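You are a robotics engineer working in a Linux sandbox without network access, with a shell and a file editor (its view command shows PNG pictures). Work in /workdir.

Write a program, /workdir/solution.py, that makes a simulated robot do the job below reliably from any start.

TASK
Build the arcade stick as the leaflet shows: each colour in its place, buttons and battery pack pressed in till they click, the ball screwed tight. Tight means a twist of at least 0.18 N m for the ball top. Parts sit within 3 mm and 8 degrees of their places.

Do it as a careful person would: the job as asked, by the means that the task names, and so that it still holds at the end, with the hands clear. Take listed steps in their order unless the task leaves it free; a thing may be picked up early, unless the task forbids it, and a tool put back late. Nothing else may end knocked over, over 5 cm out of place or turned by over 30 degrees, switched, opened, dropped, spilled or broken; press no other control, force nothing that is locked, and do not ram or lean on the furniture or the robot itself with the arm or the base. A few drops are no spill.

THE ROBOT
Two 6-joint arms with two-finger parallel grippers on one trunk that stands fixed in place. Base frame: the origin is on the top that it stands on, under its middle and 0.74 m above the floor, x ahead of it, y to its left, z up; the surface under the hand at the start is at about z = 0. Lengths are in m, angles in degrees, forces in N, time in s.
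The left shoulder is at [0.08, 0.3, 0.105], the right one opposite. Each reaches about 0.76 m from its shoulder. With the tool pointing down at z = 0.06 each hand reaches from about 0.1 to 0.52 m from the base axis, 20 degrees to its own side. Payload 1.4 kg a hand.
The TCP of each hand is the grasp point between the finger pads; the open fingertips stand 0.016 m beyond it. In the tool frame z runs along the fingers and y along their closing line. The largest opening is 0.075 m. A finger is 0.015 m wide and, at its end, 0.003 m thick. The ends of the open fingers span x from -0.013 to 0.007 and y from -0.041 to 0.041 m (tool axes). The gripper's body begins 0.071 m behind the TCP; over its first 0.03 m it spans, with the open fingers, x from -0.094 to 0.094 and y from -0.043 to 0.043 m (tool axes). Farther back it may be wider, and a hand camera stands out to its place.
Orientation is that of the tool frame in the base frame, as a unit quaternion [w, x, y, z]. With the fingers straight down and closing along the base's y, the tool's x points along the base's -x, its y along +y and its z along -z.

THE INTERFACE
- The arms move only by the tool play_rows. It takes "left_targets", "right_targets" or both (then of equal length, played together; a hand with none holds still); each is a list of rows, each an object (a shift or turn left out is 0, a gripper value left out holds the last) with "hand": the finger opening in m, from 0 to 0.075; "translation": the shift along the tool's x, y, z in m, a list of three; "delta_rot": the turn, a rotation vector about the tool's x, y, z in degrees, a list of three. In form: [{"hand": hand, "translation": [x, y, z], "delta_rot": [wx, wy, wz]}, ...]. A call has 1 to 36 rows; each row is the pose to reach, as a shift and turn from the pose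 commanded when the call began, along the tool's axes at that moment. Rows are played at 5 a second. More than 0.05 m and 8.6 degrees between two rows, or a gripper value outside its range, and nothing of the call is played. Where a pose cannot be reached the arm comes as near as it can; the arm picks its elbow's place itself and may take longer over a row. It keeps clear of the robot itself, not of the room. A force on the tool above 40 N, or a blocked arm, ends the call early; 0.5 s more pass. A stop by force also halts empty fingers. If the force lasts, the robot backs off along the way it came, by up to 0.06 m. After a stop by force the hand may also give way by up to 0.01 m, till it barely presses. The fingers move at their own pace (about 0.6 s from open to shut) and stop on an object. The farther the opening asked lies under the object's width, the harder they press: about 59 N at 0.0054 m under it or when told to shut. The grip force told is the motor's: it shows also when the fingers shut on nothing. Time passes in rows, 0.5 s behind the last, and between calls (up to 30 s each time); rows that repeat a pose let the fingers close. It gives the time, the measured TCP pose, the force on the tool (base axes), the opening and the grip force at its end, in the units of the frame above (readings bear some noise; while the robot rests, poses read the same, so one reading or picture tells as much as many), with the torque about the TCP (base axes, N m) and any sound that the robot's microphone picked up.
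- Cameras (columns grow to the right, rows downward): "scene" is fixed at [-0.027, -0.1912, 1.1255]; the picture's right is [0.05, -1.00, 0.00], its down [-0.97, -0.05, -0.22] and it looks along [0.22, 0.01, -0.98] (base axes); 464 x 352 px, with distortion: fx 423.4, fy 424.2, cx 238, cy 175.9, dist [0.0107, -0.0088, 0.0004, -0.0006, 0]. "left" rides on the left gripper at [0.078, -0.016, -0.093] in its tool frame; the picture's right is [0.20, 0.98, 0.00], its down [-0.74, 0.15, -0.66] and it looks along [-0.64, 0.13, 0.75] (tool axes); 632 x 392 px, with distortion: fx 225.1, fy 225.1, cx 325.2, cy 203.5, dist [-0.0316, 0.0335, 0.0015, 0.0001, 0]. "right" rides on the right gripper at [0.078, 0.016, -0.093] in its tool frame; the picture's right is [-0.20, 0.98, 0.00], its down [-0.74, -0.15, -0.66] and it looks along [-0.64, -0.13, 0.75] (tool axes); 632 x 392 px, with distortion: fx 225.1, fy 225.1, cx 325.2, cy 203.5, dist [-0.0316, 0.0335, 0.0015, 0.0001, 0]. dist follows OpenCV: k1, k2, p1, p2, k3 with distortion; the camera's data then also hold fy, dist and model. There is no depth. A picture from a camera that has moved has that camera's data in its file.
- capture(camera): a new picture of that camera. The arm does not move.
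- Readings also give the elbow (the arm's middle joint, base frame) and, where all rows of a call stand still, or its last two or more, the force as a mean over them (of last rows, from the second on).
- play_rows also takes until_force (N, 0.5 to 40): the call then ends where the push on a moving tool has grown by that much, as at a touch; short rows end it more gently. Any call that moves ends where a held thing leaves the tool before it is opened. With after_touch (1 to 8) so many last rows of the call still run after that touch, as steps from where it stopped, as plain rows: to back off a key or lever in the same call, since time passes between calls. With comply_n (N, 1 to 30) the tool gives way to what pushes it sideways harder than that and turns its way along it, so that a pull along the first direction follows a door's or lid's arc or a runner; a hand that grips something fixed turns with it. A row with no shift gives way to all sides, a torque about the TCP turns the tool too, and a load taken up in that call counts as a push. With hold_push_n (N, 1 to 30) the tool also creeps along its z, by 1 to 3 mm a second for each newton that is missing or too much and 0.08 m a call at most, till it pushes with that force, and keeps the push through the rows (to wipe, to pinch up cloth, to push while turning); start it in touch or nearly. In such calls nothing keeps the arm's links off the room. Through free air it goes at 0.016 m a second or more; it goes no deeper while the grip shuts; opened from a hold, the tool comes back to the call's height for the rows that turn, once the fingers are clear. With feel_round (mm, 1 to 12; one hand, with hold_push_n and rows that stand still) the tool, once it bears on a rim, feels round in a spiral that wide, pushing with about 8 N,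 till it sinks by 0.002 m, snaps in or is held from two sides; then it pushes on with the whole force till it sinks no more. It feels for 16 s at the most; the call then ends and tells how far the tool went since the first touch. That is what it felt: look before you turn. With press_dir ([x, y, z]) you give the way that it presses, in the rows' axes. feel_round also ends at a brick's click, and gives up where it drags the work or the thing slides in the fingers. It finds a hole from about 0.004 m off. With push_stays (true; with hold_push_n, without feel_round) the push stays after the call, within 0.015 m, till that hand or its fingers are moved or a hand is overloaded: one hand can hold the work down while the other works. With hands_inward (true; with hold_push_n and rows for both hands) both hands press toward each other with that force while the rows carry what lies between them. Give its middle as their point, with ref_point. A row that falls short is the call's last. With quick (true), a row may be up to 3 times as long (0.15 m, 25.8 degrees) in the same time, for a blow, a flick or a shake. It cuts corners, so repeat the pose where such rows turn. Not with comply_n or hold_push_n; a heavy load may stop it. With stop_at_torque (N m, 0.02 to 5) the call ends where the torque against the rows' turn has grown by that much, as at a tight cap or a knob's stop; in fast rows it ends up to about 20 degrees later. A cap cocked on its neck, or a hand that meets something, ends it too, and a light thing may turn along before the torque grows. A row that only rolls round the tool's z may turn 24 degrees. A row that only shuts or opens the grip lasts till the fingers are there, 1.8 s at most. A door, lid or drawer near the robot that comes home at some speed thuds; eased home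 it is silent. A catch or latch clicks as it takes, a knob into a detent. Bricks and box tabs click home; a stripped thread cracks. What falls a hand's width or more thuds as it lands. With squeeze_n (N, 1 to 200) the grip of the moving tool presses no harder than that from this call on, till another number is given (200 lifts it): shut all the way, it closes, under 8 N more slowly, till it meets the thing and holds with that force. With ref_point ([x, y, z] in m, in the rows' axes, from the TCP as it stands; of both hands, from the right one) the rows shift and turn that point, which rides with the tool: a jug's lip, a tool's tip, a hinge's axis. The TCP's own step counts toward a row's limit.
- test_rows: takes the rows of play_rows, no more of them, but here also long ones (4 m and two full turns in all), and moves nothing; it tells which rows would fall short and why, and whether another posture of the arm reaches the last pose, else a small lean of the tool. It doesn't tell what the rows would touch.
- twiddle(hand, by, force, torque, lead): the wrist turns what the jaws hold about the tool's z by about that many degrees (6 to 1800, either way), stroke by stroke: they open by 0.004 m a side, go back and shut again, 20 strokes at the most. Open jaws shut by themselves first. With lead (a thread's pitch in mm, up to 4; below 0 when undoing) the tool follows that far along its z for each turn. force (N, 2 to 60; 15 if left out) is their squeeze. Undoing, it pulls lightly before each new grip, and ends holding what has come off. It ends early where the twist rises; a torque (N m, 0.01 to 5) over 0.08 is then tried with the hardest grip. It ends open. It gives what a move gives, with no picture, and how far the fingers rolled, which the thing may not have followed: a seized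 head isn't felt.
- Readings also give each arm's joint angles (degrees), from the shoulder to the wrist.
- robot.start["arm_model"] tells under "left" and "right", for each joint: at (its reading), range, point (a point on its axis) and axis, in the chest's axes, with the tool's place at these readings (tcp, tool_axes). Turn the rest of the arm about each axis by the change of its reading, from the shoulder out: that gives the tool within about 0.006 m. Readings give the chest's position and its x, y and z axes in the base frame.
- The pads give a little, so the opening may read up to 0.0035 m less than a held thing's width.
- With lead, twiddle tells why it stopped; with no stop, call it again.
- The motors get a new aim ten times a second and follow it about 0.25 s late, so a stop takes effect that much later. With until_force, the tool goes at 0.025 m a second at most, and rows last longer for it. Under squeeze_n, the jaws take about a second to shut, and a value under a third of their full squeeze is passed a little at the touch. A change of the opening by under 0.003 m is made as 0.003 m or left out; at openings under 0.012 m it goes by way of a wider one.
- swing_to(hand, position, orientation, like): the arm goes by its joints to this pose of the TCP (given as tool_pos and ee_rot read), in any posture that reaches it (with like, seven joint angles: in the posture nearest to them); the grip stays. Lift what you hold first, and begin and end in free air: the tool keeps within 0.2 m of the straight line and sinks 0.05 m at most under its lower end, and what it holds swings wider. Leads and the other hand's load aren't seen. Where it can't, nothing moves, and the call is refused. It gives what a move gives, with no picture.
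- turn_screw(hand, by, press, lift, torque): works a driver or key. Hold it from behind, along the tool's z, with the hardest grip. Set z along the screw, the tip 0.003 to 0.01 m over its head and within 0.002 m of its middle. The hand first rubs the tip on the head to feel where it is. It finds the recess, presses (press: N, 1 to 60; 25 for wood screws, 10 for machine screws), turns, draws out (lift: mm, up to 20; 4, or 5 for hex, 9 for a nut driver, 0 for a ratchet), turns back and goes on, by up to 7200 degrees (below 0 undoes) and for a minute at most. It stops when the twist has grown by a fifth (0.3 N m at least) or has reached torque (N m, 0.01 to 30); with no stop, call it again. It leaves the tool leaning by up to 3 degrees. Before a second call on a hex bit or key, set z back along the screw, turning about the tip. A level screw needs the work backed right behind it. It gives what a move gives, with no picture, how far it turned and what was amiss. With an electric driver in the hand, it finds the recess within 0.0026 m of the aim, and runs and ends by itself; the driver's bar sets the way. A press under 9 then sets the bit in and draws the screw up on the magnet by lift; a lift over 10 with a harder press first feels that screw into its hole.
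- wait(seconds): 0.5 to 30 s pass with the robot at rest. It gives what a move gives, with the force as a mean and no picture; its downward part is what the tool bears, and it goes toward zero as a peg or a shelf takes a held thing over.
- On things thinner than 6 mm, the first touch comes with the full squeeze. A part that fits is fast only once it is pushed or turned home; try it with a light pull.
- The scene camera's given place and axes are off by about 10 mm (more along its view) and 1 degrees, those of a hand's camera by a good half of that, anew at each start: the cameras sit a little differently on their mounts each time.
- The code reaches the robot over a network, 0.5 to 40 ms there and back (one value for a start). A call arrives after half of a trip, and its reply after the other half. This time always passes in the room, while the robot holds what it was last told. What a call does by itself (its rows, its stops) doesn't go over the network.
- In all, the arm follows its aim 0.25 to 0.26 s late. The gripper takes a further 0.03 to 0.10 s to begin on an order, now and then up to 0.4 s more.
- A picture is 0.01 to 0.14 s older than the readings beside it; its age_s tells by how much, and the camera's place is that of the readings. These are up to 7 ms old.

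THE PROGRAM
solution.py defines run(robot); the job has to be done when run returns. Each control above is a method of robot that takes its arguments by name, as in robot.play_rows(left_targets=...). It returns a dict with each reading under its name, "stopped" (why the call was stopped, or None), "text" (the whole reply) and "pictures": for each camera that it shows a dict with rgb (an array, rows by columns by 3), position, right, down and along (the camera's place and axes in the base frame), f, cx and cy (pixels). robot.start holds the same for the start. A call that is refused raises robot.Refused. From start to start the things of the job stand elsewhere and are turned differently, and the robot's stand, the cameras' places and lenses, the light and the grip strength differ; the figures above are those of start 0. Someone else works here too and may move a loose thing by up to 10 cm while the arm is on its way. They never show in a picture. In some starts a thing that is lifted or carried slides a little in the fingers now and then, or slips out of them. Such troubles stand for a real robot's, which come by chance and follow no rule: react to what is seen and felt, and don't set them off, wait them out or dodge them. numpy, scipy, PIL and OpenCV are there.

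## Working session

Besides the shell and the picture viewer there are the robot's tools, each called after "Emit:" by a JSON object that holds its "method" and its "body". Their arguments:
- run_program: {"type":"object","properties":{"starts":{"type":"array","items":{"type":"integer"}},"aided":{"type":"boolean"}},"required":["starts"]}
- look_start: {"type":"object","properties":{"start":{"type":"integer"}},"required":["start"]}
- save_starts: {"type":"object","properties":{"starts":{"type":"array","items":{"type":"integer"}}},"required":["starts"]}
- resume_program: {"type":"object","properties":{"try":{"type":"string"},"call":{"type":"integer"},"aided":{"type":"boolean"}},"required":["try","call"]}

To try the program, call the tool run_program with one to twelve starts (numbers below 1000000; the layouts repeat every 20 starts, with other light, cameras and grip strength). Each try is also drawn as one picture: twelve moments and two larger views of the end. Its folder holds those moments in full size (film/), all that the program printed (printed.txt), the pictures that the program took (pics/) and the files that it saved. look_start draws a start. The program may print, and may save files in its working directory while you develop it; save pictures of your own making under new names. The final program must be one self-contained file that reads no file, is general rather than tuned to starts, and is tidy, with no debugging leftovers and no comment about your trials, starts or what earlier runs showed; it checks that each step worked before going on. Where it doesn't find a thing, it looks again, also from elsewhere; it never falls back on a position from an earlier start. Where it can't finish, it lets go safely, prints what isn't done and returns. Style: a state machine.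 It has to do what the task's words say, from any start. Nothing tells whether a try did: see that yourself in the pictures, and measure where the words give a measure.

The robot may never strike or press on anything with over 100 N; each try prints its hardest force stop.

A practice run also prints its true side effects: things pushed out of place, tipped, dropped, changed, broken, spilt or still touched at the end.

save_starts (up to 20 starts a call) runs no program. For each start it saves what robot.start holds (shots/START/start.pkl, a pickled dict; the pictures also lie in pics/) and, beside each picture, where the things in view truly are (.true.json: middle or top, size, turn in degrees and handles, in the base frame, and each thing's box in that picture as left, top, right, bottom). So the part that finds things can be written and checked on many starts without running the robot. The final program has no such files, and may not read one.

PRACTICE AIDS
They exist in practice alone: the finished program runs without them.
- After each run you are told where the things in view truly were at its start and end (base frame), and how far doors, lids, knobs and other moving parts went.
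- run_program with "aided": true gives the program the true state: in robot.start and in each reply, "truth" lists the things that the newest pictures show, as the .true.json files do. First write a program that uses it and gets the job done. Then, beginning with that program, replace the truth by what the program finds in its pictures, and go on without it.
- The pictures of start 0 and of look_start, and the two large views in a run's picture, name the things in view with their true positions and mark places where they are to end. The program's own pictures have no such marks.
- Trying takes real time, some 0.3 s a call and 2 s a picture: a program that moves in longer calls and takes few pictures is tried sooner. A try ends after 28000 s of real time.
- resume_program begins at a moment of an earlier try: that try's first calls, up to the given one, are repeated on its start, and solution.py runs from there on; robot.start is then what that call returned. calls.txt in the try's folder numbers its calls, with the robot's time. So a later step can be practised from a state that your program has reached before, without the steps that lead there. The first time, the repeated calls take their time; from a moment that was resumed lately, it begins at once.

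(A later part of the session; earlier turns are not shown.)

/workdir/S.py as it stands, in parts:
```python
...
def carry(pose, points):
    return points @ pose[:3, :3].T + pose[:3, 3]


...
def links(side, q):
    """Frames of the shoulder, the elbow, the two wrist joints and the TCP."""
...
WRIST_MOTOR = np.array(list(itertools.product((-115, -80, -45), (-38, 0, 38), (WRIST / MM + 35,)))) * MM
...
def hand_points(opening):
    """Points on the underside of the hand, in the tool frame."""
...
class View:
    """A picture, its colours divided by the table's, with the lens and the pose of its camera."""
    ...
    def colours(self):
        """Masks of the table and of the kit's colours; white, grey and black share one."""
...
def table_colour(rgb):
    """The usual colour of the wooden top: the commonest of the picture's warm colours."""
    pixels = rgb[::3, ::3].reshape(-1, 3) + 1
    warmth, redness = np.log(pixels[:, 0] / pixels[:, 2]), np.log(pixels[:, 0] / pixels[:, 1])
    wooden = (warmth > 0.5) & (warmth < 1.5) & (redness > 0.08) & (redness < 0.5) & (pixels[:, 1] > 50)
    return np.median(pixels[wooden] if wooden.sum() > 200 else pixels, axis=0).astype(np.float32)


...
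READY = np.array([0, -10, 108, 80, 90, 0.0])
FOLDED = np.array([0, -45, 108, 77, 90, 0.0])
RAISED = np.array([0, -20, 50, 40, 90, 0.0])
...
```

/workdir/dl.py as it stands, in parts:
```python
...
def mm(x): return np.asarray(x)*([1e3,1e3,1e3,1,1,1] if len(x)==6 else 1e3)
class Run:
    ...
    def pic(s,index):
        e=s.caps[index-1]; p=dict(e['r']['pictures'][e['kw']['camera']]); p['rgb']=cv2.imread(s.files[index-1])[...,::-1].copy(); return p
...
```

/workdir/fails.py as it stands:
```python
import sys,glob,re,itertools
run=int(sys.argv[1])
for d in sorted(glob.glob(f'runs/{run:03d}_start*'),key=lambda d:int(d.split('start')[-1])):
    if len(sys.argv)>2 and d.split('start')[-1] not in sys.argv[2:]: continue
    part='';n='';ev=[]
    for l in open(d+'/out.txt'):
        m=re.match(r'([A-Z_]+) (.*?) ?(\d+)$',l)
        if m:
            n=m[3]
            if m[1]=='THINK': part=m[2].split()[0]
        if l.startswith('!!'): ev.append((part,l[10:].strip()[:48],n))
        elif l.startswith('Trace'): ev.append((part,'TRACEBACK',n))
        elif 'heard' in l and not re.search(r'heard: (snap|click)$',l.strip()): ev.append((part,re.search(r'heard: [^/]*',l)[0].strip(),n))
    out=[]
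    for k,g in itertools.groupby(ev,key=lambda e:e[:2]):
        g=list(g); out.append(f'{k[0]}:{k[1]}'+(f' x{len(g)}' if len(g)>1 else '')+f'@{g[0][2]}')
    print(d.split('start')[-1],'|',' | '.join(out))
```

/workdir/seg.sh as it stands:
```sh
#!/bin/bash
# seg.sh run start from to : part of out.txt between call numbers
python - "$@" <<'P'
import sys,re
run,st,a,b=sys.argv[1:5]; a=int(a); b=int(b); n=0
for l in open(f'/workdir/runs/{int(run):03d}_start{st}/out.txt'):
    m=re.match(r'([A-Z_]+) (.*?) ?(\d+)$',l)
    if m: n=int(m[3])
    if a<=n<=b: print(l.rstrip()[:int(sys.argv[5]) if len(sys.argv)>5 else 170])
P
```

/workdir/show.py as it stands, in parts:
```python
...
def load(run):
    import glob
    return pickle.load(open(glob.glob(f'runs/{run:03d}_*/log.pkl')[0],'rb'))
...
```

Emit:
{"method": "run_program", "body": {"starts": [72,74,75,77,78,79,63,71,62,73,76,67], "aided": true}}

```text
start 72: the program ran to its end; ended at 1071 s after 655 calls; force stops 0; side effects: none; picture: runs/021_start72/film.png
truly, at the start (base frame, m): arcade stick case middle [0.261, -0.343, 0.044], turned -86.0 degrees; dust cover middle [0.314, -0.147, 0.004], turned -76.0 degrees; lever sleeve middle [0.386, -0.14, 0.011], turned -50.0 degrees; red arcade button middle [0.257, -0.544, 0.014], turned -70.0 degrees; yellow arcade button middle [0.099, -0.087, 0.014], turned -63.0 degrees; green arcade button middle [0.241, -0.639, 0.014], turned -100.0 degrees; blue arcade button middle [0.171, -0.097, 0.014], turned -124.0 degrees; orange arcade button middle [0.092, -0.594, 0.014], turned -100.0 degrees; white arcade button middle [0.245, -0.044, 0.014], turned -93.0 degrees; purple arcade button middle [0.249, -0.133, 0.014], turned -89.0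 degrees; pink arcade button middle [0.082, -0.516, 0.014], turned -88.0 degrees; small black button middle [0.397, -0.486, 0.014], turned -84.0 degrees; small black button middle [0.326, -0.541, 0.014], turned -89.0 degrees; battery pack middle [0.387, -0.601, 0.016], turned -81.0 degrees; ball top middle [0.421, -0.089, 0.016], turned -114.0 degrees; leaflet middle [0.536, -0.362, 0.133], turned -87.0 degrees
truly, at the end (base frame, m): arcade stick case middle [0.26, -0.344, 0.044], turned -86.0 degrees; dust cover middle [0.232, -0.249, 0.05], turned -152.0 degrees; red arcade button middle [0.264, -0.331, 0.046], turned -5.0 degrees; yellow arcade button middle [0.276, -0.375, 0.046], turned -30.0 degrees; green arcade button middle [0.279, -0.419, 0.046], turned 134.0 degrees; blue arcade button middle [0.276, -0.463, 0.046], turned 89.0 degrees; orange arcade button middle [0.218, -0.334, 0.046], turned -86.0 degrees; white arcade button middle [0.23, -0.378, 0.046], turned -130.0 degrees; purple arcade button middle [0.233, -0.421, 0.046], turned -46.0 degrees; pink arcade button middle [0.23, -0.466, 0.046], turned -124.0 degrees; small black button middle [0.33, -0.447, 0.046], turned 69.0 degrees; small black button middle [0.327, -0.402, 0.046], turned 15.0 degrees; battery pack middle [0.311, -0.265, 0.042], turned -86.0 degrees; ball top middle [0.232, -0.25, 0.091], turned -163.0 degrees; leaflet middle [0.536, -0.362, 0.133], turned -87.0 degrees
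The arcade stick is built.
END calls 655 pics 109 real 1128 sim 1071.5

start 74: the program ran to its end; ended at 997 s after 637 calls; force stops 0; side effects: none; picture: runs/021_start74/film.png
truly, at the start (base frame, m): arcade stick case middle [0.229, -0.217, 0.044], turned -91.0 degrees; dust cover middle [0.289, -0.022, 0.004], turned -89.0 degrees; lever sleeve middle [0.368, 0.04, 0.011], turned -77.0 degrees; red arcade button middle [0.133, -0.425, 0.014], turned -117.0 degrees; yellow arcade button middle [0.105, -0.01, 0.014], turned -77.0 degrees; green arcade button middle [0.254, -0.453, 0.014], turned -101.0 degrees; blue arcade button middle [0.073, -0.09, 0.014], turned -77.0 degrees; orange arcade button middle [0.24, -0.538, 0.014], turned -53.0 degrees; white arcade button middle [0.245, 0.044, 0.014], turned -122.0 degrees; purple arcade button middle [0.201, -0.025, 0.014], turned -79.0 degrees; pink arcade button middle [0.191, -0.437, 0.014], turned -96.0 degrees; small black button middle [0.348, -0.399, 0.014], turned -84.0 degrees; small black button middle [0.307, -0.549, 0.014], turned -98.0 degrees; battery pack middle [0.379, -0.516, 0.016], turned -94.0 degrees; ball top middle [0.379, -0.007, 0.016], turned -95.0 degrees; folded white t-shirt middle [0.294, 0.22, 0.031], turned -89.0 degrees
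truly, at the end (base frame, m): arcade stick case middle [0.229, -0.217, 0.044], turned -91.0 degrees; dust cover middle [0.208, -0.122, 0.05], turned -150.0 degrees; red arcade button middle [0.233, -0.205, 0.046], turned -79.0 degrees; yellow arcade button middle [0.243, -0.249, 0.046], turned -29.0 degrees; green arcade button middle [0.242, -0.293, 0.046], turned 29.0 degrees; blue arcade button middle [0.235, -0.337, 0.046], turned -29.0 degrees; orange arcade button middle [0.187, -0.204, 0.046], turned -86.0 degrees; white arcade button middle [0.197, -0.248, 0.046], turned -163.0 degrees; purple arcade button middle [0.196, -0.292, 0.046], turned 129.0 degrees; pink arcade button middle [0.189, -0.336, 0.046], turned -87.0 degrees; small black button middle [0.291, -0.326, 0.046], turned 101.0 degrees; small black button middle [0.291, -0.28, 0.046], turned -79.0 degrees; battery pack middle [0.286, -0.143, 0.042], turned 90.0 degrees; ball top middle [0.208, -0.121, 0.091], turned 157.0 degrees; leaflet middle [0.521, -0.263, 0.133], turned -90.0 degrees
The arcade stick is built.
END calls 637 pics 103 real 1081 sim 997.0

start 75: the program ran to its end; ended at 1017 s after 627 calls; force stops 0; side effects: none; picture: runs/021_start75/film.png
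truly, at the start (base frame, m): arcade stick case middle [0.23, -0.236, 0.044], turned -92.0 degrees; dust cover middle [0.343, -0.04, 0.004], turned -88.0 degrees; lever sleeve middle [0.261, 0.069, 0.011], turned -83.0 degrees; red arcade button middle [0.363, -0.359, 0.014], turned -70.0 degrees; yellow arcade button middle [0.172, 0.038, 0.014], turned -126.0 degrees; green arcade button middle [0.266, -0.462, 0.014], turned -101.0 degrees; blue arcade button middle [0.068, -0.107, 0.014], turned -54.0 degrees; orange arcade button middle [0.108, -0.45, 0.014], turned -108.0 degrees; white arcade button middle [0.152, -0.027, 0.014], turned -70.0 degrees; purple arcade button middle [0.247, -0.006, 0.014], turned -72.0 degrees; pink arcade button middle [0.189, -0.439, 0.014], turned -86.0 degrees; small black button middle [0.32, -0.424, 0.014], turned -79.0 degrees; small black button middle [0.252, -0.542, 0.014], turned -109.0 degrees; battery pack middle [0.379, -0.5, 0.016], turned -76.0 degrees; ball top middle [0.373, 0.033, 0.016], turned -110.0 degrees; folded white t-shirt middle [0.294, 0.22, 0.031], turned -89.0 degrees
truly, at the end (base frame, m): arcade stick case middle [0.23, -0.236, 0.044], turned -92.0 degrees; dust cover middle [0.211, -0.14, 0.05], turned -164.0 degrees; lever sleeve middle [0.211, -0.14, 0.065], turned -86.0 degrees; red arcade button middle [0.234, -0.224, 0.046], turned 18.0 degrees; yellow arcade button middle [0.242, -0.268, 0.046], turned -169.0 degrees; green arcade button middle [0.241, -0.312, 0.046], turned -33.0 degrees; blue arcade button middle [0.233, -0.356, 0.046], turned -36.0 degrees; orange arcade button middle [0.188, -0.222, 0.046], turned -10.0 degrees; white arcade button middle [0.196, -0.267, 0.046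], turned -173.0 degrees; purple arcade button middle [0.195, -0.311, 0.046], turned -174.0 degrees; pink arcade button middle [0.187, -0.354, 0.046], turned -127.0 degrees; small black button middle [0.289, -0.346, 0.046], turned 38.0 degrees; small black button middle [0.29, -0.3, 0.046], turned -92.0 degrees; battery pack middle [0.288, -0.163, 0.042], turned 88.0 degrees; ball top middle [0.211, -0.14, 0.091], turned 89.0 degrees; leaflet middle [0.525, -0.211, 0.133], turned -88.0 degrees
The arcade stick is built.
END calls 627 pics 104 real 1122 sim 1017.0

start 77: the program ran to its end; ended at 1081 s after 692 calls; force stops 0; side effects: none; picture: runs/021_start77/film.png
truly, at the start (base frame, m): arcade stick case middle [0.227, -0.229, 0.044], turned -92.0 degrees; dust cover middle [0.34, -0.024, 0.004], turned -83.0 degrees; lever sleeve middle [0.32, 0.065, 0.011], turned -97.0 degrees; red arcade button middle [0.25, -0.43, 0.014], turned -110.0 degrees; yellow arcade button middle [0.115, -0.041, 0.014], turned -85.0 degrees; green arcade button middle [0.257, -0.528, 0.014], turned -102.0 degrees; blue arcade button middle [0.178, -0.019, 0.014], turned -116.0 degrees; orange arcade button middle [0.124, -0.44, 0.014], turned -86.0 degrees; white arcade button middle [0.262, 0.041, 0.014], turned -85.0 degrees; purple arcade button middle [0.26, -0.024, 0.014], turned -107.0 degrees; pink arcade button middle [0.181, -0.434, 0.014], turned -92.0 degrees; small black button middle [0.378, -0.326, 0.014], turned -124.0 degrees; small black button middle [0.419, -0.499, 0.014], turned -117.0 degrees; battery pack middle [0.494, -0.435, 0.016], turned -59.0 degrees; ball top middle [0.382, -0.108, 0.016], turned -100.0 degrees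; folded white t-shirt middle [0.294, 0.22, 0.031], turned -89.0 degrees
truly, at the end (base frame, m): arcade stick case middle [0.227, -0.229, 0.044], turned -92.0 degrees; dust cover middle [0.209, -0.134, 0.05], turned -115.0 degrees; lever sleeve middle [0.209, -0.133, 0.065], turned -79.0 degrees; red arcade button middle [0.232, -0.217, 0.046], turned -21.0 degrees; yellow arcade button middle [0.24, -0.262, 0.046], turned -78.0 degrees; green arcade button middle [0.239, -0.306, 0.046], turned -56.0 degrees; orange arcade button middle [0.186, -0.216, 0.046], turned 2.0 degrees; white arcade button middle [0.194, -0.26, 0.046], turned 142.0 degrees; purple arcade button middle [0.193, -0.304, 0.046], turned 150.0 degrees; small black button middle [0.286, -0.339, 0.046], turned 33.0 degrees; small black button middle [0.288, -0.293, 0.046], turned -38.0 degrees; battery pack middle [0.286, -0.156, 0.042], turned 88.0 degrees; ball top middle [0.209, -0.133, 0.091], turned 175.0 degrees; leaflet middle [0.555, -0.135, 0.133], turned -95.0 degrees
The arcade stick is built.
END calls 692 pics 108 real 1215 sim 1081.2

start 78: the program ran to its end; ended at 1098 s after 662 calls; force stops 0; side effects: none; picture: runs/021_start78/film.png
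truly, at the start (base frame, m): arcade stick case middle [0.252, -0.212, 0.044], turned -89.0 degrees; dust cover middle [0.329, -0.025, 0.004], turned -98.0 degrees; lever sleeve middle [0.391, -0.064, 0.011], turned -79.0 degrees; red arcade button middle [0.256, -0.406, 0.014], turned -84.0 degrees; yellow arcade button middle [0.09, 0.034, 0.014], turned -113.0 degrees; green arcade button middle [0.26, -0.473, 0.014], turned -99.0 degrees; blue arcade button middle [0.07, -0.075, 0.014], turned -58.0 degrees; orange arcade button middle [0.08, -0.451, 0.014], turned -59.0 degrees; white arcade button middle [0.22, 0.036, 0.014], turned -76.0 degrees; purple arcade button middle [0.193, -0.021, 0.014], turned -97.0 degrees; pink arcade button middle [0.169, -0.421, 0.014], turned -82.0 degrees; small black button middle [0.324, -0.445, 0.014], turned -84.0 degrees; small black button middle [0.269, -0.555, 0.014], turned -122.0 degrees; battery pack middle [0.431, -0.494, 0.016], turned -79.0 degrees; ball top middle [0.367, 0.035, 0.016], turned -88.0 degrees; folded white t-shirt middle [0.294, 0.22, 0.031], turned -89.0 degrees
truly, at the end (base frame, m): arcade stick case middle [0.252, -0.212, 0.044], turned -89.0 degrees; dust cover middle [0.228, -0.118, 0.05], turned -161.0 degrees; lever sleeve middle [0.228, -0.118, 0.065], turned 179.0 degrees; red arcade button middle [0.255, -0.2, 0.046], turned 26.0 degrees; yellow arcade button middle [0.266, -0.244, 0.046], turned -4.0 degrees; green arcade button middle [0.267, -0.288, 0.046], turned 22.0 degrees; blue arcade button middle [0.262, -0.332, 0.046], turned 1.0 degrees; orange arcade button middle [0.209, -0.201, 0.046], turned 61.0 degrees; white arcade button middle [0.22, -0.245, 0.046], turned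 174.0 degrees; purple arcade button middle [0.221, -0.289, 0.046], turned -48.0 degrees; pink arcade button middle [0.216, -0.333, 0.046], turned -132.0 degrees; small black button middle [0.316, -0.273, 0.046], turned -5.0 degrees; small black button middle [0.317, -0.319, 0.046], turned 123.0 degrees; battery pack middle [0.306, -0.136, 0.042], turned 91.0 degrees; ball top middle [0.228, -0.118, 0.091], turned -38.0 degrees; leaflet middle [0.525, -0.194, 0.133], turned -93.0 degrees
The arcade stick is built.
END calls 662 pics 108 real 1232 sim 1097.9

start 79: the program ran to its end; ended at 3388 s after 1702 calls; force stops 0; side effects: none; picture: runs/021_start79/film.png
truly, at the start (base frame, m): arcade stick case middle [0.277, -0.325, 0.044], turned -83.0 degrees; dust cover middle [0.322, -0.111, 0.004], turned -77.0 degrees; lever sleeve middle [0.308, -0.038, 0.011], turned -121.0 degrees; red arcade button middle [0.266, -0.528, 0.014], turned -85.0 degrees; yellow arcade button middle [0.08, -0.152, 0.014], turned -114.0 degrees; green arcade button middle [0.266, -0.644, 0.014], turned -112.0 degrees; blue arcade button middle [0.152, -0.123, 0.014], turned -95.0 degrees; orange arcade button middle [0.134, -0.634, 0.014], turned -70.0 degrees; white arcade button middle [0.239, -0.043, 0.014], turned -121.0 degrees; purple arcade button middle [0.238, -0.115, 0.014], turned -63.0 degrees; small black button middle [0.333, -0.548, 0.014], turned -100.0 degrees; small black button middle [0.334, -0.632, 0.014], turned -93.0 degrees; battery pack middle [0.419, -0.581, 0.016], turned -60.0 degrees; ball top middle [0.393, -0.077, 0.016], turned -121.0 degrees; leaflet middle [0.54, -0.248, 0.133], turned -93.0 degrees; folded white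 t-shirt middle [0.294, 0.12, 0.031], turned -89.0 degrees
truly, at the end (base frame, m): arcade stick case middle [0.277, -0.325, 0.044], turned -83.0 degrees; dust cover middle [0.322, -0.111, 0.004], turned -77.0 degrees; lever sleeve middle [0.308, -0.038, 0.011], turned -121.0 degrees; red arcade button middle [0.266, -0.528, 0.014], turned -85.0 degrees; green arcade button middle [0.266, -0.644, 0.014], turned -112.0 degrees; blue arcade button middle [0.152, -0.123, 0.014], turned -95.0 degrees; white arcade button middle [0.239, -0.043, 0.014], turned -121.0 degrees; purple arcade button middle [0.238, -0.115, 0.014], turned -63.0 degrees; small black button middle [0.333, -0.548, 0.014], turned -100.0 degrees; small black button middle [0.334, -0.632, 0.014], turned -93.0 degrees; battery pack middle [0.419, -0.581, 0.016], turned -60.0 degrees; ball top middle [0.393, -0.077, 0.016], turned -121.0 degrees; folded white t-shirt middle [0.294, 0.12, 0.031], turned -89.0 degrees; folded yellow t-shirt middle [0.286, 0.112, 0.01], turned -91.0 degrees; leaflet middle [0.54, -0.248, 0.133], turned -93.0 degrees
reen button, blue button, orange button, white button, purple button, pink button, battery pack, select button, start button, dust cover, sleeve, ball top
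END calls 1702 pics 481 real 2459 sim 3387.5

start 63: the program ran to its end; ended at 1271 s after 773 calls; force stops 0; side effects: none; picture: runs/021_start63/film.png
truly, at the start (base frame, m): arcade stick case middle [0.258, -0.023, 0.044], turned -85.0 degrees; dust cover middle [0.321, 0.182, 0.004], turned -110.0 degrees; lever sleeve middle [0.404, 0.112, 0.011], turned -113.0 degrees; red arcade button middle [0.371, -0.252, 0.014], turned -89.0 degrees; yellow arcade button middle [0.124, 0.21, 0.014], turned -115.0 degrees; green arcade button middle [0.25, -0.266, 0.014], turned -74.0 degrees; blue arcade button middle [0.076, 0.077, 0.014], turned -71.0 degrees; orange arcade button middle [0.141, -0.298, 0.014], turned -71.0 degrees; white arcade button middle [0.217, 0.247, 0.014], turned -110.0 degrees; purple arcade button middle [0.239, 0.181, 0.014], turned -122.0 degrees; pink arcade button middle [0.094, -0.152, 0.014], turned -96.0 degrees; small black button middle [0.307, -0.25, 0.014], turned -68.0 degrees; small black button middle [0.324, -0.332, 0.014], turned -55.0 degrees; battery pack middle [0.466, -0.236, 0.016], turned -75.0 degrees; ball top middle [0.392, 0.252, 0.016], turned -99.0 degrees; folded white t-shirt middle [0.294, 0.42, 0.031], turned -89.0 degrees
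truly, at the end (base frame, m): arcade stick case middle [0.258, -0.023, 0.044], turned -85.0 degrees; dust cover middle [0.227, 0.069, 0.05], turned 157.0 degrees; lever sleeve middle [0.227, 0.069, 0.065], turned -29.0 degrees; red arcade button middle [0.261, -0.011, 0.046], turned -45.0 degrees; yellow arcade button middle [0.275, -0.054, 0.046], turned -60.0 degrees; green arcade button middle [0.279, -0.097, 0.046], turned 32.0 degrees; blue arcade button middle [0.277, -0.142, 0.046], turned 24.0 degrees; orange arcade button middle [0.215, -0.015, 0.046], turned -85.0 degrees; white arcade button middle [0.229, -0.058, 0.046], turned 165.0 degrees; purple arcade button middle [0.233, -0.102, 0.046], turned -167.0 degrees; pink arcade button middle [0.232, -0.146, 0.046], turned -61.0 degrees; small black button middle [0.327, -0.079, 0.046], turned -23.0 degrees; small black button middle [0.331, -0.124, 0.046], turned 31.0 degrees; battery pack middle [0.306, 0.057, 0.042], turned -84.0 degrees; ball top middle [0.227, 0.069, 0.091], turned -25.0 degrees; folded white t-shirt middle [0.294, 0.42, 0.031], turned -89.0 degrees
The arcade stick is built.
END calls 773 pics 110 real 1352 sim 1271.3

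start 71: the program ran to its end; ended at 1199 s after 729 calls; force stops 0; side effects: none; picture: runs/021_start71/film.png
truly, at the start (base frame, m): arcade stick case middle [0.256, -0.024, 0.044], turned -79.0 degrees; dust cover middle [0.336, 0.194, 0.004], turned -85.0 degrees; lever sleeve middle [0.368, 0.258, 0.011], turned -101.0 degrees; red arcade button middle [0.243, -0.233, 0.014], turned -101.0 degrees; yellow arcade button middle [0.182, 0.238, 0.014], turned -111.0 degrees; green arcade button middle [0.265, -0.302, 0.014], turned -68.0 degrees; blue arcade button middle [0.204, 0.182, 0.014], turned -86.0 degrees; orange arcade button middle [0.156, -0.331, 0.014], turned -72.0 degrees; white arcade button middle [0.262, 0.263, 0.014], turned -79.0 degrees; purple arcade button middle [0.263, 0.189, 0.014], turned -85.0 degrees; pink arcade button middle [0.101, -0.126, 0.014], turned -113.0 degrees; small black button middle [0.301, -0.227, 0.014], turned -58.0 degrees; small black button middle [0.32, -0.314, 0.014], turned -92.0 degrees; battery pack middle [0.385, -0.285, 0.016], turned -73.0 degrees; ball top middle [0.417, 0.198, 0.016], turned -115.0 degrees; folded white t-shirt middle [0.294, 0.42, 0.031], turned -89.0 degrees
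truly, at the end (base frame, m): arcade stick case middle [0.257, -0.024, 0.044], turned -79.0 degrees; dust cover middle [0.217, 0.066, 0.05], turned -84.0 degrees; lever sleeve middle [0.217, 0.065, 0.065], turned -120.0 degrees; red arcade button middle [0.258, -0.011, 0.046], turned -41.0 degrees; yellow arcade button middle [0.276, -0.053, 0.046], turned 171.0 degrees; green arcade button middle [0.285, -0.096, 0.046], turned 64.0 degrees; blue arcade button middle [0.287, -0.14, 0.046], turned -70.0 degrees; orange arcade button middle [0.213, -0.02, 0.046], turned 8.0 degrees; white arcade button middle [0.231, -0.061, 0.046], turned -117.0 degrees; purple arcade button middle [0.239, -0.104, 0.046], turned -133.0 degrees; pink arcade button middle [0.242, -0.149, 0.046], turned -51.0 degrees; small black button middle [0.339, -0.118, 0.046], turned 14.0 degrees; small black button middle [0.33, -0.073, 0.046], turned -41.0 degrees; battery pack middle [0.297, 0.06, 0.042], turned 101.0 degrees; ball top middle [0.217, 0.065, 0.091], turned 146.0 degrees; folded white t-shirt middle [0.294, 0.42, 0.031], turned -89.0 degrees
The arcade stick is built.
END calls 729 pics 112 real 1244 sim 1199.2

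start 62: the program ran to its end; ended at 1265 s after 803 calls; force stops 0; side effects: none; picture: runs/021_start62/film.png
truly, at the start (base frame, m): arcade stick case middle [0.282, -0.144, 0.044], turned -94.0 degrees; dust cover middle [0.34, 0.085, 0.004], turned -63.0 degrees; lever sleeve middle [0.31, 0.139, 0.011], turned -61.0 degrees; red arcade button middle [0.249, -0.337, 0.014], turned -99.0 degrees; yellow arcade button middle [0.153, 0.148, 0.014], turned -60.0 degrees; green arcade button middle [0.256, -0.414, 0.014], turned -107.0 degrees; blue arcade button middle [0.099, 0.008, 0.014], turned -97.0 degrees; orange arcade button middle [0.111, -0.417, 0.014], turned -110.0 degrees; white arcade button middle [0.238, 0.136, 0.014], turned -126.0 degrees; purple arcade button middle [0.254, 0.059, 0.014], turned -92.0 degrees; small black button middle [0.393, -0.345, 0.014], turned -69.0 degrees; small black button middle [0.313, -0.451, 0.014], turned -83.0 degrees; battery pack middle [0.384, -0.421, 0.016], turned -83.0 degrees; ball top middle [0.425, 0.126, 0.016], turned -100.0 degrees; folded white t-shirt middle [0.294, 0.32, 0.031], turned -89.0 degrees; folded yellow t-shirt middle [0.286, 0.312, 0.01], turned -91.0 degrees
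truly, at the end (base frame, m): arcade stick case middle [0.283, -0.144, 0.044], turned -94.0 degrees; dust cover middle [0.267, -0.048, 0.05], turned -167.0 degrees; lever sleeve middle [0.267, -0.047, 0.065], turned 174.0 degrees; red arcade button middle [0.288, -0.132, 0.046], turned 26.0 degrees; yellow arcade button middle [0.295, -0.177, 0.046], turned -54.0 degrees; green arcade button middle [0.292, -0.22, 0.046], turned -71.0 degrees; blue arcade button middle [0.283, -0.264, 0.046], turned -91.0 degrees; orange arcade button middle [0.242, -0.129, 0.046], turned 66.0 degrees; white arcade button middle [0.249, -0.173, 0.046], turned -69.0 degrees; purple arcade button middle [0.246, -0.217, 0.046], turned -105.0 degrees; pink arcade button middle [0.237, -0.261, 0.046], turned 70.0 degrees; small black button middle [0.338, -0.256, 0.046], turned -113.0 degrees; small black button middle [0.341, -0.21, 0.046], turned -66.0 degrees; battery pack middle [0.344, -0.073, 0.042], turned 86.0 degrees; ball top middle [0.267, -0.047, 0.091], turned 86.0 degrees; folded white t-shirt middle [0.294, 0.32, 0.031], turned -89.0 degrees
The arcade stick is built.
END calls 803 pics 107 real 1442 sim 1265.3

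start 73: the program ran to its end; ended at 1296 s after 804 calls; force stops 0; side effects: none; picture: runs/021_start73/film.png
truly, at the start (base frame, m): arcade stick case middle [0.298, -0.038, 0.044], turned -86.0 degrees; dust cover middle [0.312, 0.181, 0.004], turned -69.0 degrees; lever sleeve middle [0.384, 0.182, 0.011], turned -64.0 degrees; red arcade button middle [0.275, -0.234, 0.014], turned -92.0 degrees; yellow arcade button middle [0.13, 0.17, 0.014], turned -121.0 degrees; green arcade button middle [0.379, -0.319, 0.014], turned -97.0 degrees; blue arcade button middle [0.066, 0.145, 0.014], turned -78.0 degrees; orange arcade button middle [0.173, -0.325, 0.014], turned -90.0 degrees; white arcade button middle [0.212, 0.249, 0.014], turned -99.0 degrees; purple arcade button middle [0.223, 0.192, 0.014], turned -75.0 degrees; pink arcade button middle [0.167, -0.237, 0.014], turned -120.0 degrees; small black button middle [0.382, -0.231, 0.014], turned -87.0 degrees; small black button middle [0.325, -0.245, 0.014], turned -100.0 degrees; battery pack middle [0.465, -0.266, 0.016], turned -89.0 degrees; ball top middle [0.377, 0.233, 0.016], turned -69.0 degrees; folded white t-shirt middle [0.294, 0.42, 0.031], turned -89.0 degrees
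truly, at the end (base frame, m): arcade stick case middle [0.297, -0.037, 0.044], turned -86.0 degrees; dust cover middle [0.269, 0.056, 0.05], turned -76.0 degrees; lever sleeve middle [0.269, 0.056, 0.065], turned -2.0 degrees; red arcade button middle [0.3, -0.025, 0.047], turned 2.0 degrees; yellow arcade button middle [0.314, -0.068, 0.046], turned -6.0 degrees; green arcade button middle [0.317, -0.112, 0.046], turned -4.0 degrees; blue arcade button middle [0.314, -0.156, 0.046], turned -105.0 degrees; orange arcade button middle [0.255, -0.028, 0.046], turned 33.0 degrees; white arcade button middle [0.268, -0.072, 0.046], turned 165.0 degrees; purple arcade button middle [0.271, -0.115, 0.046], turned -72.0 degrees; pink arcade button middle [0.268, -0.16, 0.046], turned 34.0 degrees; small black button middle [0.365, -0.095, 0.046], turned -13.0 degrees; small black button middle [0.368, -0.141, 0.046], turned -37.0 degrees; battery pack middle [0.348, 0.041, 0.042], turned -86.0 degrees; ball top middle [0.269, 0.056, 0.091], turned 178.0 degrees; folded white t-shirt middle [0.294, 0.42, 0.031], turned -89.0 degrees
The arcade stick is built.
END calls 804 pics 120 real 1400 sim 1296.3

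start 76: the program ran to its end; ended at 1064 s after 690 calls; force stops 0; side effects: none; picture: runs/021_start76/film.png
truly, at the start (base frame, m): arcade stick case middle [0.289, -0.236, 0.044], turned -81.0 degrees; dust cover middle [0.315, -0.006, 0.004], turned -91.0 degrees; lever sleeve middle [0.329, 0.064, 0.011], turned -104.0 degrees; red arcade button middle [0.265, -0.446, 0.014], turned -107.0 degrees; yellow arcade button middle [0.188, 0.053, 0.014], turned -104.0 degrees; green arcade button middle [0.244, -0.511, 0.014], turned -108.0 degrees; blue arcade button middle [0.118, -0.129, 0.014], turned -111.0 degrees; orange arcade button middle [0.06, -0.454, 0.014], turned -118.0 degrees; white arcade button middle [0.274, 0.046, 0.014], turned -91.0 degrees; purple arcade button middle [0.378, -0.016, 0.014], turned -68.0 degrees; pink arcade button middle [0.14, -0.419, 0.014], turned -91.0 degrees; small black button middle [0.324, -0.451, 0.014], turned -97.0 degrees; small black button middle [0.302, -0.538, 0.014], turned -81.0 degrees; battery pack middle [0.403, -0.465, 0.016], turned -83.0 degrees; ball top middle [0.382, 0.054, 0.016], turned -115.0 degrees; folded white t-shirt middle [0.294, 0.22, 0.031], turned -89.0 degrees
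truly, at the end (base frame, m): arcade stick case middle [0.347, -0.22, 0.044], turned -82.0 degrees; dust cover middle [0.312, -0.129, 0.05], turned -123.0 degrees; lever sleeve middle [0.312, -0.129, 0.065], turned -104.0 degrees; red arcade button middle [0.35, -0.207, 0.046], turned -69.0 degrees; yellow arcade button middle [0.366, -0.249, 0.046], turned 63.0 degrees; green arcade button middle [0.372, -0.293, 0.046], turned -60.0 degrees; blue arcade button middle [0.373, -0.337, 0.046], turned 136.0 degrees; orange arcade button middle [0.304, -0.214, 0.046], turned 20.0 degrees; white arcade button middle [0.32, -0.256, 0.046], turned -122.0 degrees; purple arcade button middle [0.327, -0.299, 0.046], turned 70.0 degrees; pink arcade button middle [0.327, -0.344, 0.046], turned 147.0 degrees; small black button middle [0.419, -0.272, 0.046], turned 0.0 degrees; small black button middle [0.425, -0.317, 0.046], turned -32.0 degrees; battery pack middle [0.392, -0.137, 0.042], turned -81.0 degrees; ball top middle [0.312, -0.129, 0.091], turned -50.0 degrees; leaflet middle [0.571, -0.171, 0.133], turned -86.0 degrees
The arcade stick is built.
END calls 690 pics 111 real 1215 sim 1064.4

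start 67: the program ran to its end; ended at 1005 s after 641 calls; force stops 0; side effects: none; picture: runs/021_start67/film.png
truly, at the start (base frame, m): arcade stick case middle [0.263, -0.231, 0.044], turned -79.0 degrees; dust cover middle [0.29, -0.013, 0.004], turned -100.0 degrees; lever sleeve middle [0.353, -0.037, 0.011], turned -84.0 degrees; red arcade button middle [0.269, -0.443, 0.014], turned -81.0 degrees; yellow arcade button middle [0.072, -0.078, 0.014], turned -71.0 degrees; green arcade button middle [0.247, -0.542, 0.014], turned -99.0 degrees; blue arcade button middle [0.112, -0.014, 0.014], turned -93.0 degrees; orange arcade button middle [0.129, -0.482, 0.014], turned -80.0 degrees; white arcade button middle [0.237, 0.056, 0.014], turned -115.0 degrees; purple arcade button middle [0.227, -0.019, 0.014], turned -111.0 degrees; pink arcade button middle [0.212, -0.472, 0.014], turned -78.0 degrees; small black button middle [0.347, -0.449, 0.014], turned -101.0 degrees; small black button middle [0.305, -0.518, 0.014], turned -83.0 degrees; battery pack middle [0.409, -0.454, 0.016], turned -85.0 degrees; ball top middle [0.403, 0.003, 0.016], turned -76.0 degrees; folded white t-shirt middle [0.294, 0.22, 0.031], turned -89.0 degrees
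truly, at the end (base frame, m): arcade stick case middle [0.263, -0.232, 0.044], turned -79.0 degrees; dust cover middle [0.223, -0.142, 0.05], turned -129.0 degrees; red arcade button middle [0.265, -0.219, 0.046], turned -20.0 degrees; yellow arcade button middle [0.283, -0.26, 0.046], turned 29.0 degrees; green arcade button middle [0.291, -0.303, 0.046], turned 152.0 degrees; blue arcade button middle [0.294, -0.348, 0.046], turned 109.0 degrees; orange arcade button middle [0.219, -0.228, 0.046], turned -29.0 degrees; white arcade button middle [0.238, -0.269, 0.046], turned 125.0 degrees; purple arcade button middle [0.246, -0.312, 0.046], turned -54.0 degrees; pink arcade button middle [0.249, -0.357, 0.046], turned -177.0 degrees; small black button middle [0.337, -0.28, 0.046], turned -10.0 degrees; small black button middle [0.346, -0.325, 0.046], turned -13.0 degrees; battery pack middle [0.303, -0.147, 0.042], turned -79.0 degrees; ball top middle [0.223, -0.143, 0.091], turned -172.0 degrees; leaflet middle [0.568, -0.164, 0.133], turned -93.0 degrees
The arcade stick is built.
END calls 641 pics 103 real 1088 sim 1005.4
```

```bash
cd /workdir; python fails.py 21 | cut -c1-700; head -30 runs/021_start79/out.txt | cut -c1-200
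```

```text
62 | pink:set down for a new grasp@361 | start:it does not go in@505
63 | orange:set down for a new grasp@233 | purple:it does not go in@346 | dust:it does not go in x3@585
67 | 
71 | orange:set down for a new grasp@270 | select:it does not go in@497
72 | 
73 | yellow:not where it was@125 | blue:set down for a new grasp@226 | battery:the case is not made out@456 | battery:it does not go in@472 | battery:the case is not made out@475 | battery:no clear way@477 | battery:set down for a new grasp@479 | dust:it does not go in@632
74 | 
75 | 
76 | green:it does not go in x3@163 | white:gone from between the fingers@281
77 | pink:gone from under the hand@305 | pink:not where it was@310
78 | start:not where it was@443
79 | :the case is not made out x13@21
PREPARE  0
overview [ 287.41 -359.23] -82.4 252 0.74
overview [ 506.09 -301.22] -42.2 27 0.32
elbow room [0.06, np.float64(0.3849999999999999)]
CALIBRATE  21
overview [ 506.92 -308.36] -33.5 35 0.48
overview [381.96 -59.8 ] -69.6 13 0.28
overview [377.59 -55.46] -66.1 16 0.31
cal left 0 [0. 0. 0.] [0. 0. 0. 0. 0. 0.]
overview [378.02 -55.7 ] -66.3 14 0.25
cal right 0 [0. 0. 0.] [0. 0. 0. 0. 0. 0.]
red button: the case is not made out
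!! FAILED the case is not made out
CALIBRATE  152
overview [380.74 -53.32] -69.5 21 0.33
overview [379.84 -53.46] -69.2 17 0.26
cal left 0 [0. 0. 0.] [0. 0. 0. 0. 0. 0.]
overview [379.48 -53.13] -68.5 13 0.28
cal right 0 [0. 0. 0.] [0. 0. 0. 0. 0. 0.]
red button: the case is not made out
!! FAILED the case is not made out
CALIBRATE  251
overview [ 502.91 -311.75] -34.1 37 0.49
overview [ 389.1  -105.71] -73.6 16 0.36
overview [378.1  -49.99] -68.1 15 0.29
cal left 0 [0. 0. 0.] [0. 0. 0. 0. 0. 0.]
overview [381.89 -54.78] -68.7 19 0.28
overview [ 500.43 -307.7 ] -34.2 32 0.45
overview [ 501.06 -308.13] -34.1 35 0.49
cal right 0 [0. 0. 0.] [0. 0. 0. 0. 0. 0.]
```

```bash
cd /workdir && cat > t.py <<'P'
from dl import *
r=Run(21,79); sc=[i+1 for i,e in enumerate(r.caps) if e['kw']['camera']=='scene']
p0=cv2.imread(r.dir+'/pics/000_scene.png'); p=r.pic(sc[0]); v=View(p)
print(v.wood, table_colour(cv2.GaussianBlur(p0[...,::-1].astype(np.float32),(0,0),.7)))
dark=(v.rgb[...,1]<.75)&(v.rgb[...,2]>1.3*v.rgb[...,1])
m=np.dstack([v.colours['wood']*0,dark*255,v.colours['wood']*255]).astype('u1')
cv2.imwrite('v/a.png',np.hstack([p0,p['rgb'][...,::-1],m]))
P
python t.py
```

```text
[163.19 132.1   74.66] [161.97 131.08  74.21]
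```

View /workdir/v/a.png

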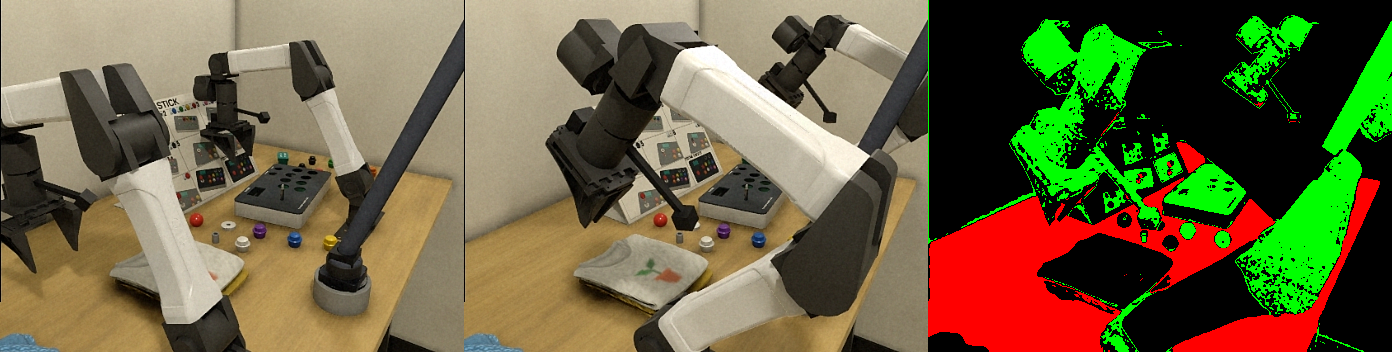

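```bash
cd /workdir && python - <<'P'
import glob,json,numpy as np
seen={}
for f in glob.glob('runs/*/pics/000_scene.json')+glob.glob('shots/*/pics/*scene.json'):
    st=int(f.split('/')[1].split('start')[-1]); j=json.load(open(f)); seen[st]=j
for st in sorted(seen):
    j=seen[st]; print(st,np.round(j['position'],2).tolist(),np.round(j['along'],1).tolist(),round(j['f']),end=' | ')
P
```

```text
0 [-0.03, -0.19, 1.13] [0.2, 0.0, -1.0] 423 | 1 [-0.3, 0.48, 0.74] [0.6, -0.6, -0.6] 422 | 2 [-0.31, 0.52, 0.66] [0.6, -0.6, -0.6] 478 | 3 [0.02, 0.08, 1.04] [0.2, -0.1, -1.0] 319 | 4 [-0.08, -0.09, 1.13] [0.3, -0.1, -1.0] 407 | 5 [-0.1, -0.07, 1.09] [0.3, -0.1, -0.9] 419 | 6 [0.03, 0.12, 0.99] [0.2, -0.1, -1.0] 370 | 7 [-0.05, 0.12, 1.05] [0.2, -0.3, -0.9] 412 | 8 [-0.19, -0.33, 1.11] [0.3, 0.1, -0.9] 473 | 9 [-0.17, 0.35, 0.88] [0.4, -0.5, -0.8] 478 | 10 [-0.1, -0.05, 0.97] [0.3, 0.0, -0.9] 460 | 11 [0.09, 0.03, 0.99] [0.1, -0.0, -1.0] 401 | 12 [-0.15, -0.38, 1.07] [0.4, 0.1, -0.9] 466 | 13 [-0.18, 0.08, 1.01] [0.3, -0.1, -0.9] 364 | 14 [-0.14, 0.4, 0.94] [0.3, -0.6, -0.8] 478 | 15 [-0.05, 0.14, 1.08] [0.3, -0.3, -0.9] 478 | 16 [-0.09, 0.43, 0.86] [0.3, -0.6, -0.7] 478 | 17 [-0.04, -0.18, 1.06] [0.3, 0.0, -1.0] 476 | 18 [-0.09, 0.36, 0.97] [0.2, -0.5, -0.8] 478 | 19 [-0.08, 0.54, 0.78] [0.4, -0.7, -0.7] 472 | 20 [-0.29, -0.23, 1.41] [0.4, 0.0, -0.9] 478 | 21 [-0.16, 0.49, 0.82] [0.3, -0.6, -0.7] 478 | 22 [0.05, 0.15, 1.05] [0.2, -0.2, -1.0] 416 | 24 [-0.22, -0.09, 1.46] [0.3, -0.0, -1.0] 478 | 25 [-0.12, -0.21, 1.46] [0.2, 0.0, -1.0] 478 | 27 [-0.05, 0.15, 1.04] [0.2, -0.3, -0.9] 417 | 28 [-0.16, -0.4, 1.11] [0.4, 0.1, -0.9] 446 | 30 [0.07, -0.05, 1.02] [0.2, 0.0, -1.0] 450 | 32 [-0.27, -0.4, 1.4] [0.4, 0.1, -0.9] 478 | 34 [-0.15, 0.5, 0.84] [0.4, -0.6, -0.7] 432 | 35 [-0.05,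 0.18, 1.06] [0.3, -0.4, -0.9] 478 | 40 [-0.27, -0.16, 1.42] [0.3, -0.0, -0.9] 478 | 41 [-0.24, -0.12, 1.41] [0.3, -0.0, -1.0] 478 | 42 [-0.04, 0.15, 1.03] [0.2, -0.2, -1.0] 468 | 43 [-0.14, -0.0, 1.01] [0.3, -0.0, -1.0] 389 | 44 [-0.45, 0.76, 0.91] [0.5, -0.7, -0.5] 478 | 45 [-0.28, -0.34, 1.4] [0.4, 0.1, -0.9] 478 | 46 [-0.04, -0.03, 0.99] [0.3, 0.0, -1.0] 457 | 47 [0.04, 0.16, 1.05] [0.2, -0.2, -0.9] 389 | 48 [-0.24, -0.27, 1.47] [0.3, 0.0, -1.0] 478 | 49 [-0.01, -0.3, 1.06] [0.2, 0.1, -1.0] 401 | 50 [-0.06, 0.12, 0.97] [0.3, -0.2, -0.9] 359 | 51 [0.05, 0.09, 0.98] [0.2, -0.1, -1.0] 351 | 53 [0.02, 0.11, 1.06] [0.1, -0.1, -1.0] 337 | 56 [0.04, -0.26, 1.09] [0.2, 0.1, -1.0] 416 | 62 [0.04, 0.18, 1.04] [0.2, -0.3, -0.9] 461 | 63 [-0.14, 0.14, 0.99] [0.3, -0.1, -0.9] 362 | 67 [-0.04, 0.1, 1.06] [0.2, -0.3, -0.9] 408 | 70 [-0.09, 0.12, 0.96] [0.3, -0.2, -0.9] 363 | 71 [0.05, 0.13, 0.97] [0.2, -0.1, -1.0] 346 | 72 [-0.13, -0.19, 1.1] [0.3, 0.0, -0.9] 427 | 73 [-0.09, 0.22, 1.01] [0.3, -0.2, -0.9] 374 | 74 [-0.09, 0.17, 1.07] [0.2, -0.4, -0.9] 478 | 75 [-0.04, -0.02, 1.11] [0.3, -0.1, -1.0] 478 | 76 [-0.02, 0.06, 1.06] [0.3, -0.2, -0.9] 408 | 77 [-0.2, -0.15, 1.38] [0.3, 0.0, -0.9] 478 | 78 [-0.24, 0.41, 0.87] [0.4, -0.6, -0.7] 478 | 79 [-0.21, 0.65, 0.5] [0.5, -0.8, -0.4] 427 | 100 [-0.21, -0.19, 1.44] [0.3, 0.0, -1.0] 478 | 103 [0.04, 0.2, 1.02] [0.2, -0.2, -1.0] 378 | 107 [0.04, 0.15, 1.06] [0.2, -0.2, -1.0] 395 | 109 [-0.21, 0.55, 0.65] [0.5, -0.7, -0.5] 430 | 111 [0.0, 0.12, 0.96] [0.2, -0.2, -1.0] 349 | 117 [-0.04, -0.21, 1.06] [0.3, 0.1, -1.0] 469 | 
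```

```bash
cd /workdir && for d in runs/01[0-9]_* runs/02*; do grep -h "^overview" $d/out.txt 2>/dev/null | awk -v d=$d '{n++; if(n==1) f=$(NF-1)"/"$NF; else if(n==2||$NF<m){m=$NF;h=$(NF-1)}} END{if(n && (m<0.9)) printf "%s %s %s/%s | ", substr(d,6), f, h, m}'; done; echo; python - <<'P'
from dl import *
for q in ([0,20,68,80,90,0],[0,15,72,82,90,0],[0,18,70,84,90,0],[0,25.1,74.6,81,90,0],READY,FOLDED,RAISED):
    F=links(1,np.array(q,float)); print(q,[mm(f[[0,2],3]).round() for f in F[1:]],mm(carry(F[4],hand_points(.075))[:,0].max()*np.ones(1)),mm(carry(F[2],WRIST_MOTOR)[:,0].max()*np.ones(1)))
P
```

```text
012_start0 110/0.68 62/0.71 | 012_start1 294/0.84 305/0.83 | 012_start10 317/0.84 321/0.85 | 013_start20 195/0.96 152/0.89 | 013_start21 299/0.85 313/0.86 | 013_start22 352/0.93 330/0.84 | 013_start24 151/0.76 62/0.79 | 013_start25 140/0.75 98/0.74 | 013_start34 266/0.72 256/0.73 | 013_start35 326/0.9 300/0.87 | 014_start24 151/0.76 60/0.79 | 015_start40 185/0.94 78/0.87 | 015_start42 288/0.79 278/0.79 | 015_start43 333/0.88 320/0.84 | 015_start45 212/0.83 131/0.74 | 015_start47 313/0.83 306/0.82 | 017_start42 288/0.79 295/0.79 | 017_start43 333/0.88 321/0.85 | 017_start56 353/0.93 154/0.88 | 019_start42 288/0.79 292/0.78 | 020_start42 288/0.79 295/0.79 | 020_start43 333/0.88 321/0.85 | 021_start71 341/0.9 337/0.89 | 021_start76 339/0.89 324/0.89 | 021_start77 122/0.87 134/0.89 | 021_start78 315/0.85 311/0.85 | 021_start79 252/0.74 0/0.0 | 
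[0, 20, 68, 80, 90, 0] [array([170., 353.]), array([413., 422.]), array([428., 349.]), array([420., 177.])] [501.03] [548.25]
[0, 15, 72, 82, 90, 0] [array([148., 360.]), array([390., 433.]), array([404., 360.]), array([393., 189.])] [474.96] [523.58]
[0, 18, 70, 84, 90, 0] [array([162., 356.]), array([404., 425.]), array([415., 351.]), array([394., 181.])] [480.69] [533.43]
[0, 25.1, 74.6, 81, 90, 0] [array([192., 344.]), array([444., 362.]), array([443., 288.]), array([397., 122.])] [493.47] [557.31]
[  0. -10. 108.  80.  90.   0.] [array([ 34., 365.]), array([285., 390.]), array([288., 316.]), array([250., 149.])] [343.37] [403.91]
[  0. -45. 108.  77.  90.   0.] [array([-107.,  292.]), array([ 84., 456.]), array([132., 400.]), array([205., 244.])] [238.84] [242.56]
[  0. -20.  50.  40.  90.   0.] [array([-10., 353.]), array([ 60., 595.]), array([130., 621.]), array([301., 636.])] [318.85] [147.26]
```

```bash
cd /workdir && ./seg.sh 21 76 150 190 150 | head -60; ./seg.sh 21 73 448 482 150
```

```text
TAKE  150
   locate [0.73 0.31 0.35 0.83 0.43 0.42] [118, 44, 57, 135, 60, 69] [-0.5  -0.71 -0.02]
   take [-0.86 -0.51  0.06  0.14  0.05 -0.06]
   opening 32.8
BRING  156
   held [ 1.74 -0.36 -0.25  0.09  0.31  0.01] 80 0.8
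   case [ 1.45  1.74 -0.5   0.18 -0.41  0.29] 290 0.97
ALIGN  160
   held [-0.31 -0.23  0.23  0.07  0.36  0.  ] 86 0.86
   case [ 1.47 -0.1  -0.22 -0.07  0.03 -0.32] 242 0.91
   align [ 0.15  0.54  0.51 -0.32 -0.02 -0.26] 163
INSERT  163
   insert gap 3.6 push 4.5 [-0.29 -0.33 -3.6   0.25 -0.11  0.07]
green button: it does not go in
!! FAILED it does not go in
ALIGN  166
   held [-0.29 -0.29  0.14  0.09  0.35  0.  ] 85 0.85
   case [-0.12 -0.57  0.57  0.08 -0.04  0.05] 240 0.9
   align [-1.52 -1.15 -1.26  0.4  -0.2  -0.21] 175
INSERT  175
   insert gap 3.8 push 3.2 [ 0.22 -0.09 -3.78  0.08 -0.03  0.2 ]
green button: it does not go in
!! FAILED it does not go in
ALIGN  178
   held [-0.23 -0.2   0.26  0.05  0.26  0.  ] 89 0.89
   case [-0.21 -0.14  0.01 -0.08  0.1  -0.  ] 240 0.91
   align [ 0.45  0.13  0.94 -0.17  0.    0.19] 185
INSERT  185
   insert gap 5.7 push 7.2 [ 0.37  0.12 -5.66 -0.17  0.    0.19]
green button: it does not go in
!! FAILED it does not go in
ALIGN  188
   held [-2.18 -0.15  0.18  0.05  0.27  0.  ] 86 0.86
   case [-0.25  0.05 -0.08 -0.09 -0.06  0.  ] 229 0.88
   align [-0.35  0.33 -0.26  0.    0.11 -0.13] 195
BRING  452
   held [-20.62   0.43  17.09  -0.2   31.8    0.02] 160 0.9
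   case [-3.52 -1.82  0.59  0.03  0.4   0.18] 83 0.94
ALIGN  456
   held [-3.47  0.65 -0.05 -0.31  0.06 -0.05] 143 0.81
   case [ 4.22  1.08  0.54 -1.31  0.55  0.83] 62 0.68
   case [ 4.2   1.07  0.54 -1.31  0.54  0.82] 62 0.68
battery pack: the case is not made out
!! FAILED the case is not made out
BRING  458
   held [ 3.33  0.42 -0.05 -0.35 -0.01 -0.03] 150 0.85
   case [ 1.06 -0.05 -0.26 -0.01  0.18  0.37] 70 0.85
ALIGN  462
   held [ 0.46  0.39  0.03 -0.35  0.01 -0.02] 152 0.86
   case [ 3.21  1.06  0.78 -1.05  0.09 -0.05] 67 0.73
   align [-14.46  -0.18  -5.53   0.77  -1.21   1.5 ] 472
INSERT  472
   insert gap 27.8 push 21.3 [-24.94  -1.78 -11.74   1.14  -1.7    1.93]
battery pack: it does not go in
!! FAILED it does not go in
ALIGN  475
   held [ 7.33 -0.51 -0.36 -0.03 -0.14  0.1 ] 75 0.64
   case [-3.96 -1.82  0.23  1.06 -0.3  -0.56] 46 0.66
   case [-0.31 -0.58  2.43  0.81 -1.57  0.48] 46 0.65
battery pack: the case is not made out
!! FAILED the case is not made out
BRING  477
SET_DOWN  477
  rest (np.float64(0.9), array([100.,  30.]), array([ 68., -13., 146.,  -5.,  46., -35.]))
battery pack: no clear way
!! FAILED no clear way
RECOVER  478
BRING  479
SET_DOWN  479
  rest (np.float64(0.7), array([ 380., -350.]), array([-16., -29., 158., -14.,  76., -11.]))
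battery pack: set down for a new grasp
!! FAILED set down for a new grasp
```

```bash
cd /workdir && cat ins.py; python ins.py 21 insert | awk '{ if (NR<3) print }' | cut -c1-200; ./seg.sh 21 76 195 210 150
```

```text
import sys,glob,re
run=int(sys.argv[1]); pat=sys.argv[2]
for d in sorted(glob.glob(f'runs/{run:03d}_start*'),key=lambda d:int(d.split('start')[-1])):
    part='';o=[];first=False
    for l in open(d+'/out.txt'):
        m=re.match(r'([A-Z_]+) (.*?) ?(\d+)$',l)
        if m:
            first=True
            if m[1]=='THINK': part=m[2][:3]
        if l.strip().startswith(pat):
            x=[float(a) for a in re.findall(r'-?\d+\.?\d*',l)]
            o.append((f' {part}:' if first else '>')+'%.0f/%.0f(%.0f,%.0f)'%tuple(x[:4])); first=False
    print(d.split('start')[-1],''.join(o))
62  red:1/2(1,-1) yel:1/2(-0,-0) gre:-1/1(-0,0) blu:1/1(0,0) ora:-0/1(-0,-0) whi:0/1(1,-0) pur:3/1(-2,-1) pin:-1/1(0,0) bat:2/0(-0,1)>-2/1(1,0) sel:0/2(0,-0) sta:7/8(1,1) sta:1/2(-1,-0) dus:-2/0(0,-1)
63  red:-3/-2(-0,-0) yel:0/1(0,0) gre:-1/2(0,0) blu:0/4(-1,1) ora:2/-1(-0,0) whi:2/0(-1,-1) pur:5/1(-1,-1) pur:-1/1(-2,-0) pin:0/4(-1,-1) bat:-3/-1(2,-1)>-1/1(0,1) sel:0/1(-1,1) sta:-1/1(-0,-0) dus:-0
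INSERT  195
   insert gap 0.1 push 0.8 [ 0.28  0.09 -0.06 -0.24  0.04  0.27]
LET_GO  196
PRESS  198
   case [ 0.03 -0.36  0.28  0.03  0.02 -0.05] 264 0.86
   press gap 0.5 push 9.4 [ 1.01  0.6  -0.51  0.17  0.16  0.25]
   [203 play_rows] heard: snap
   press gap -0.4 push 10.6 [0.44 0.83 0.4  0.57 0.06 0.25]
CHOOSE  205
THINK blue button 205
  plan right True tilt 0 lean 0 cost 1.2 yaw 30 [ 63.  -7. 137.  50.  88.  33.] [ 131.31 -130.72]
APPROACH  208
   locate [0.76 0.2  0.06 0.74 0.24 0.17] [127, 33, 28, 124, 37, 55] [0.44 2.77 0.02]
```

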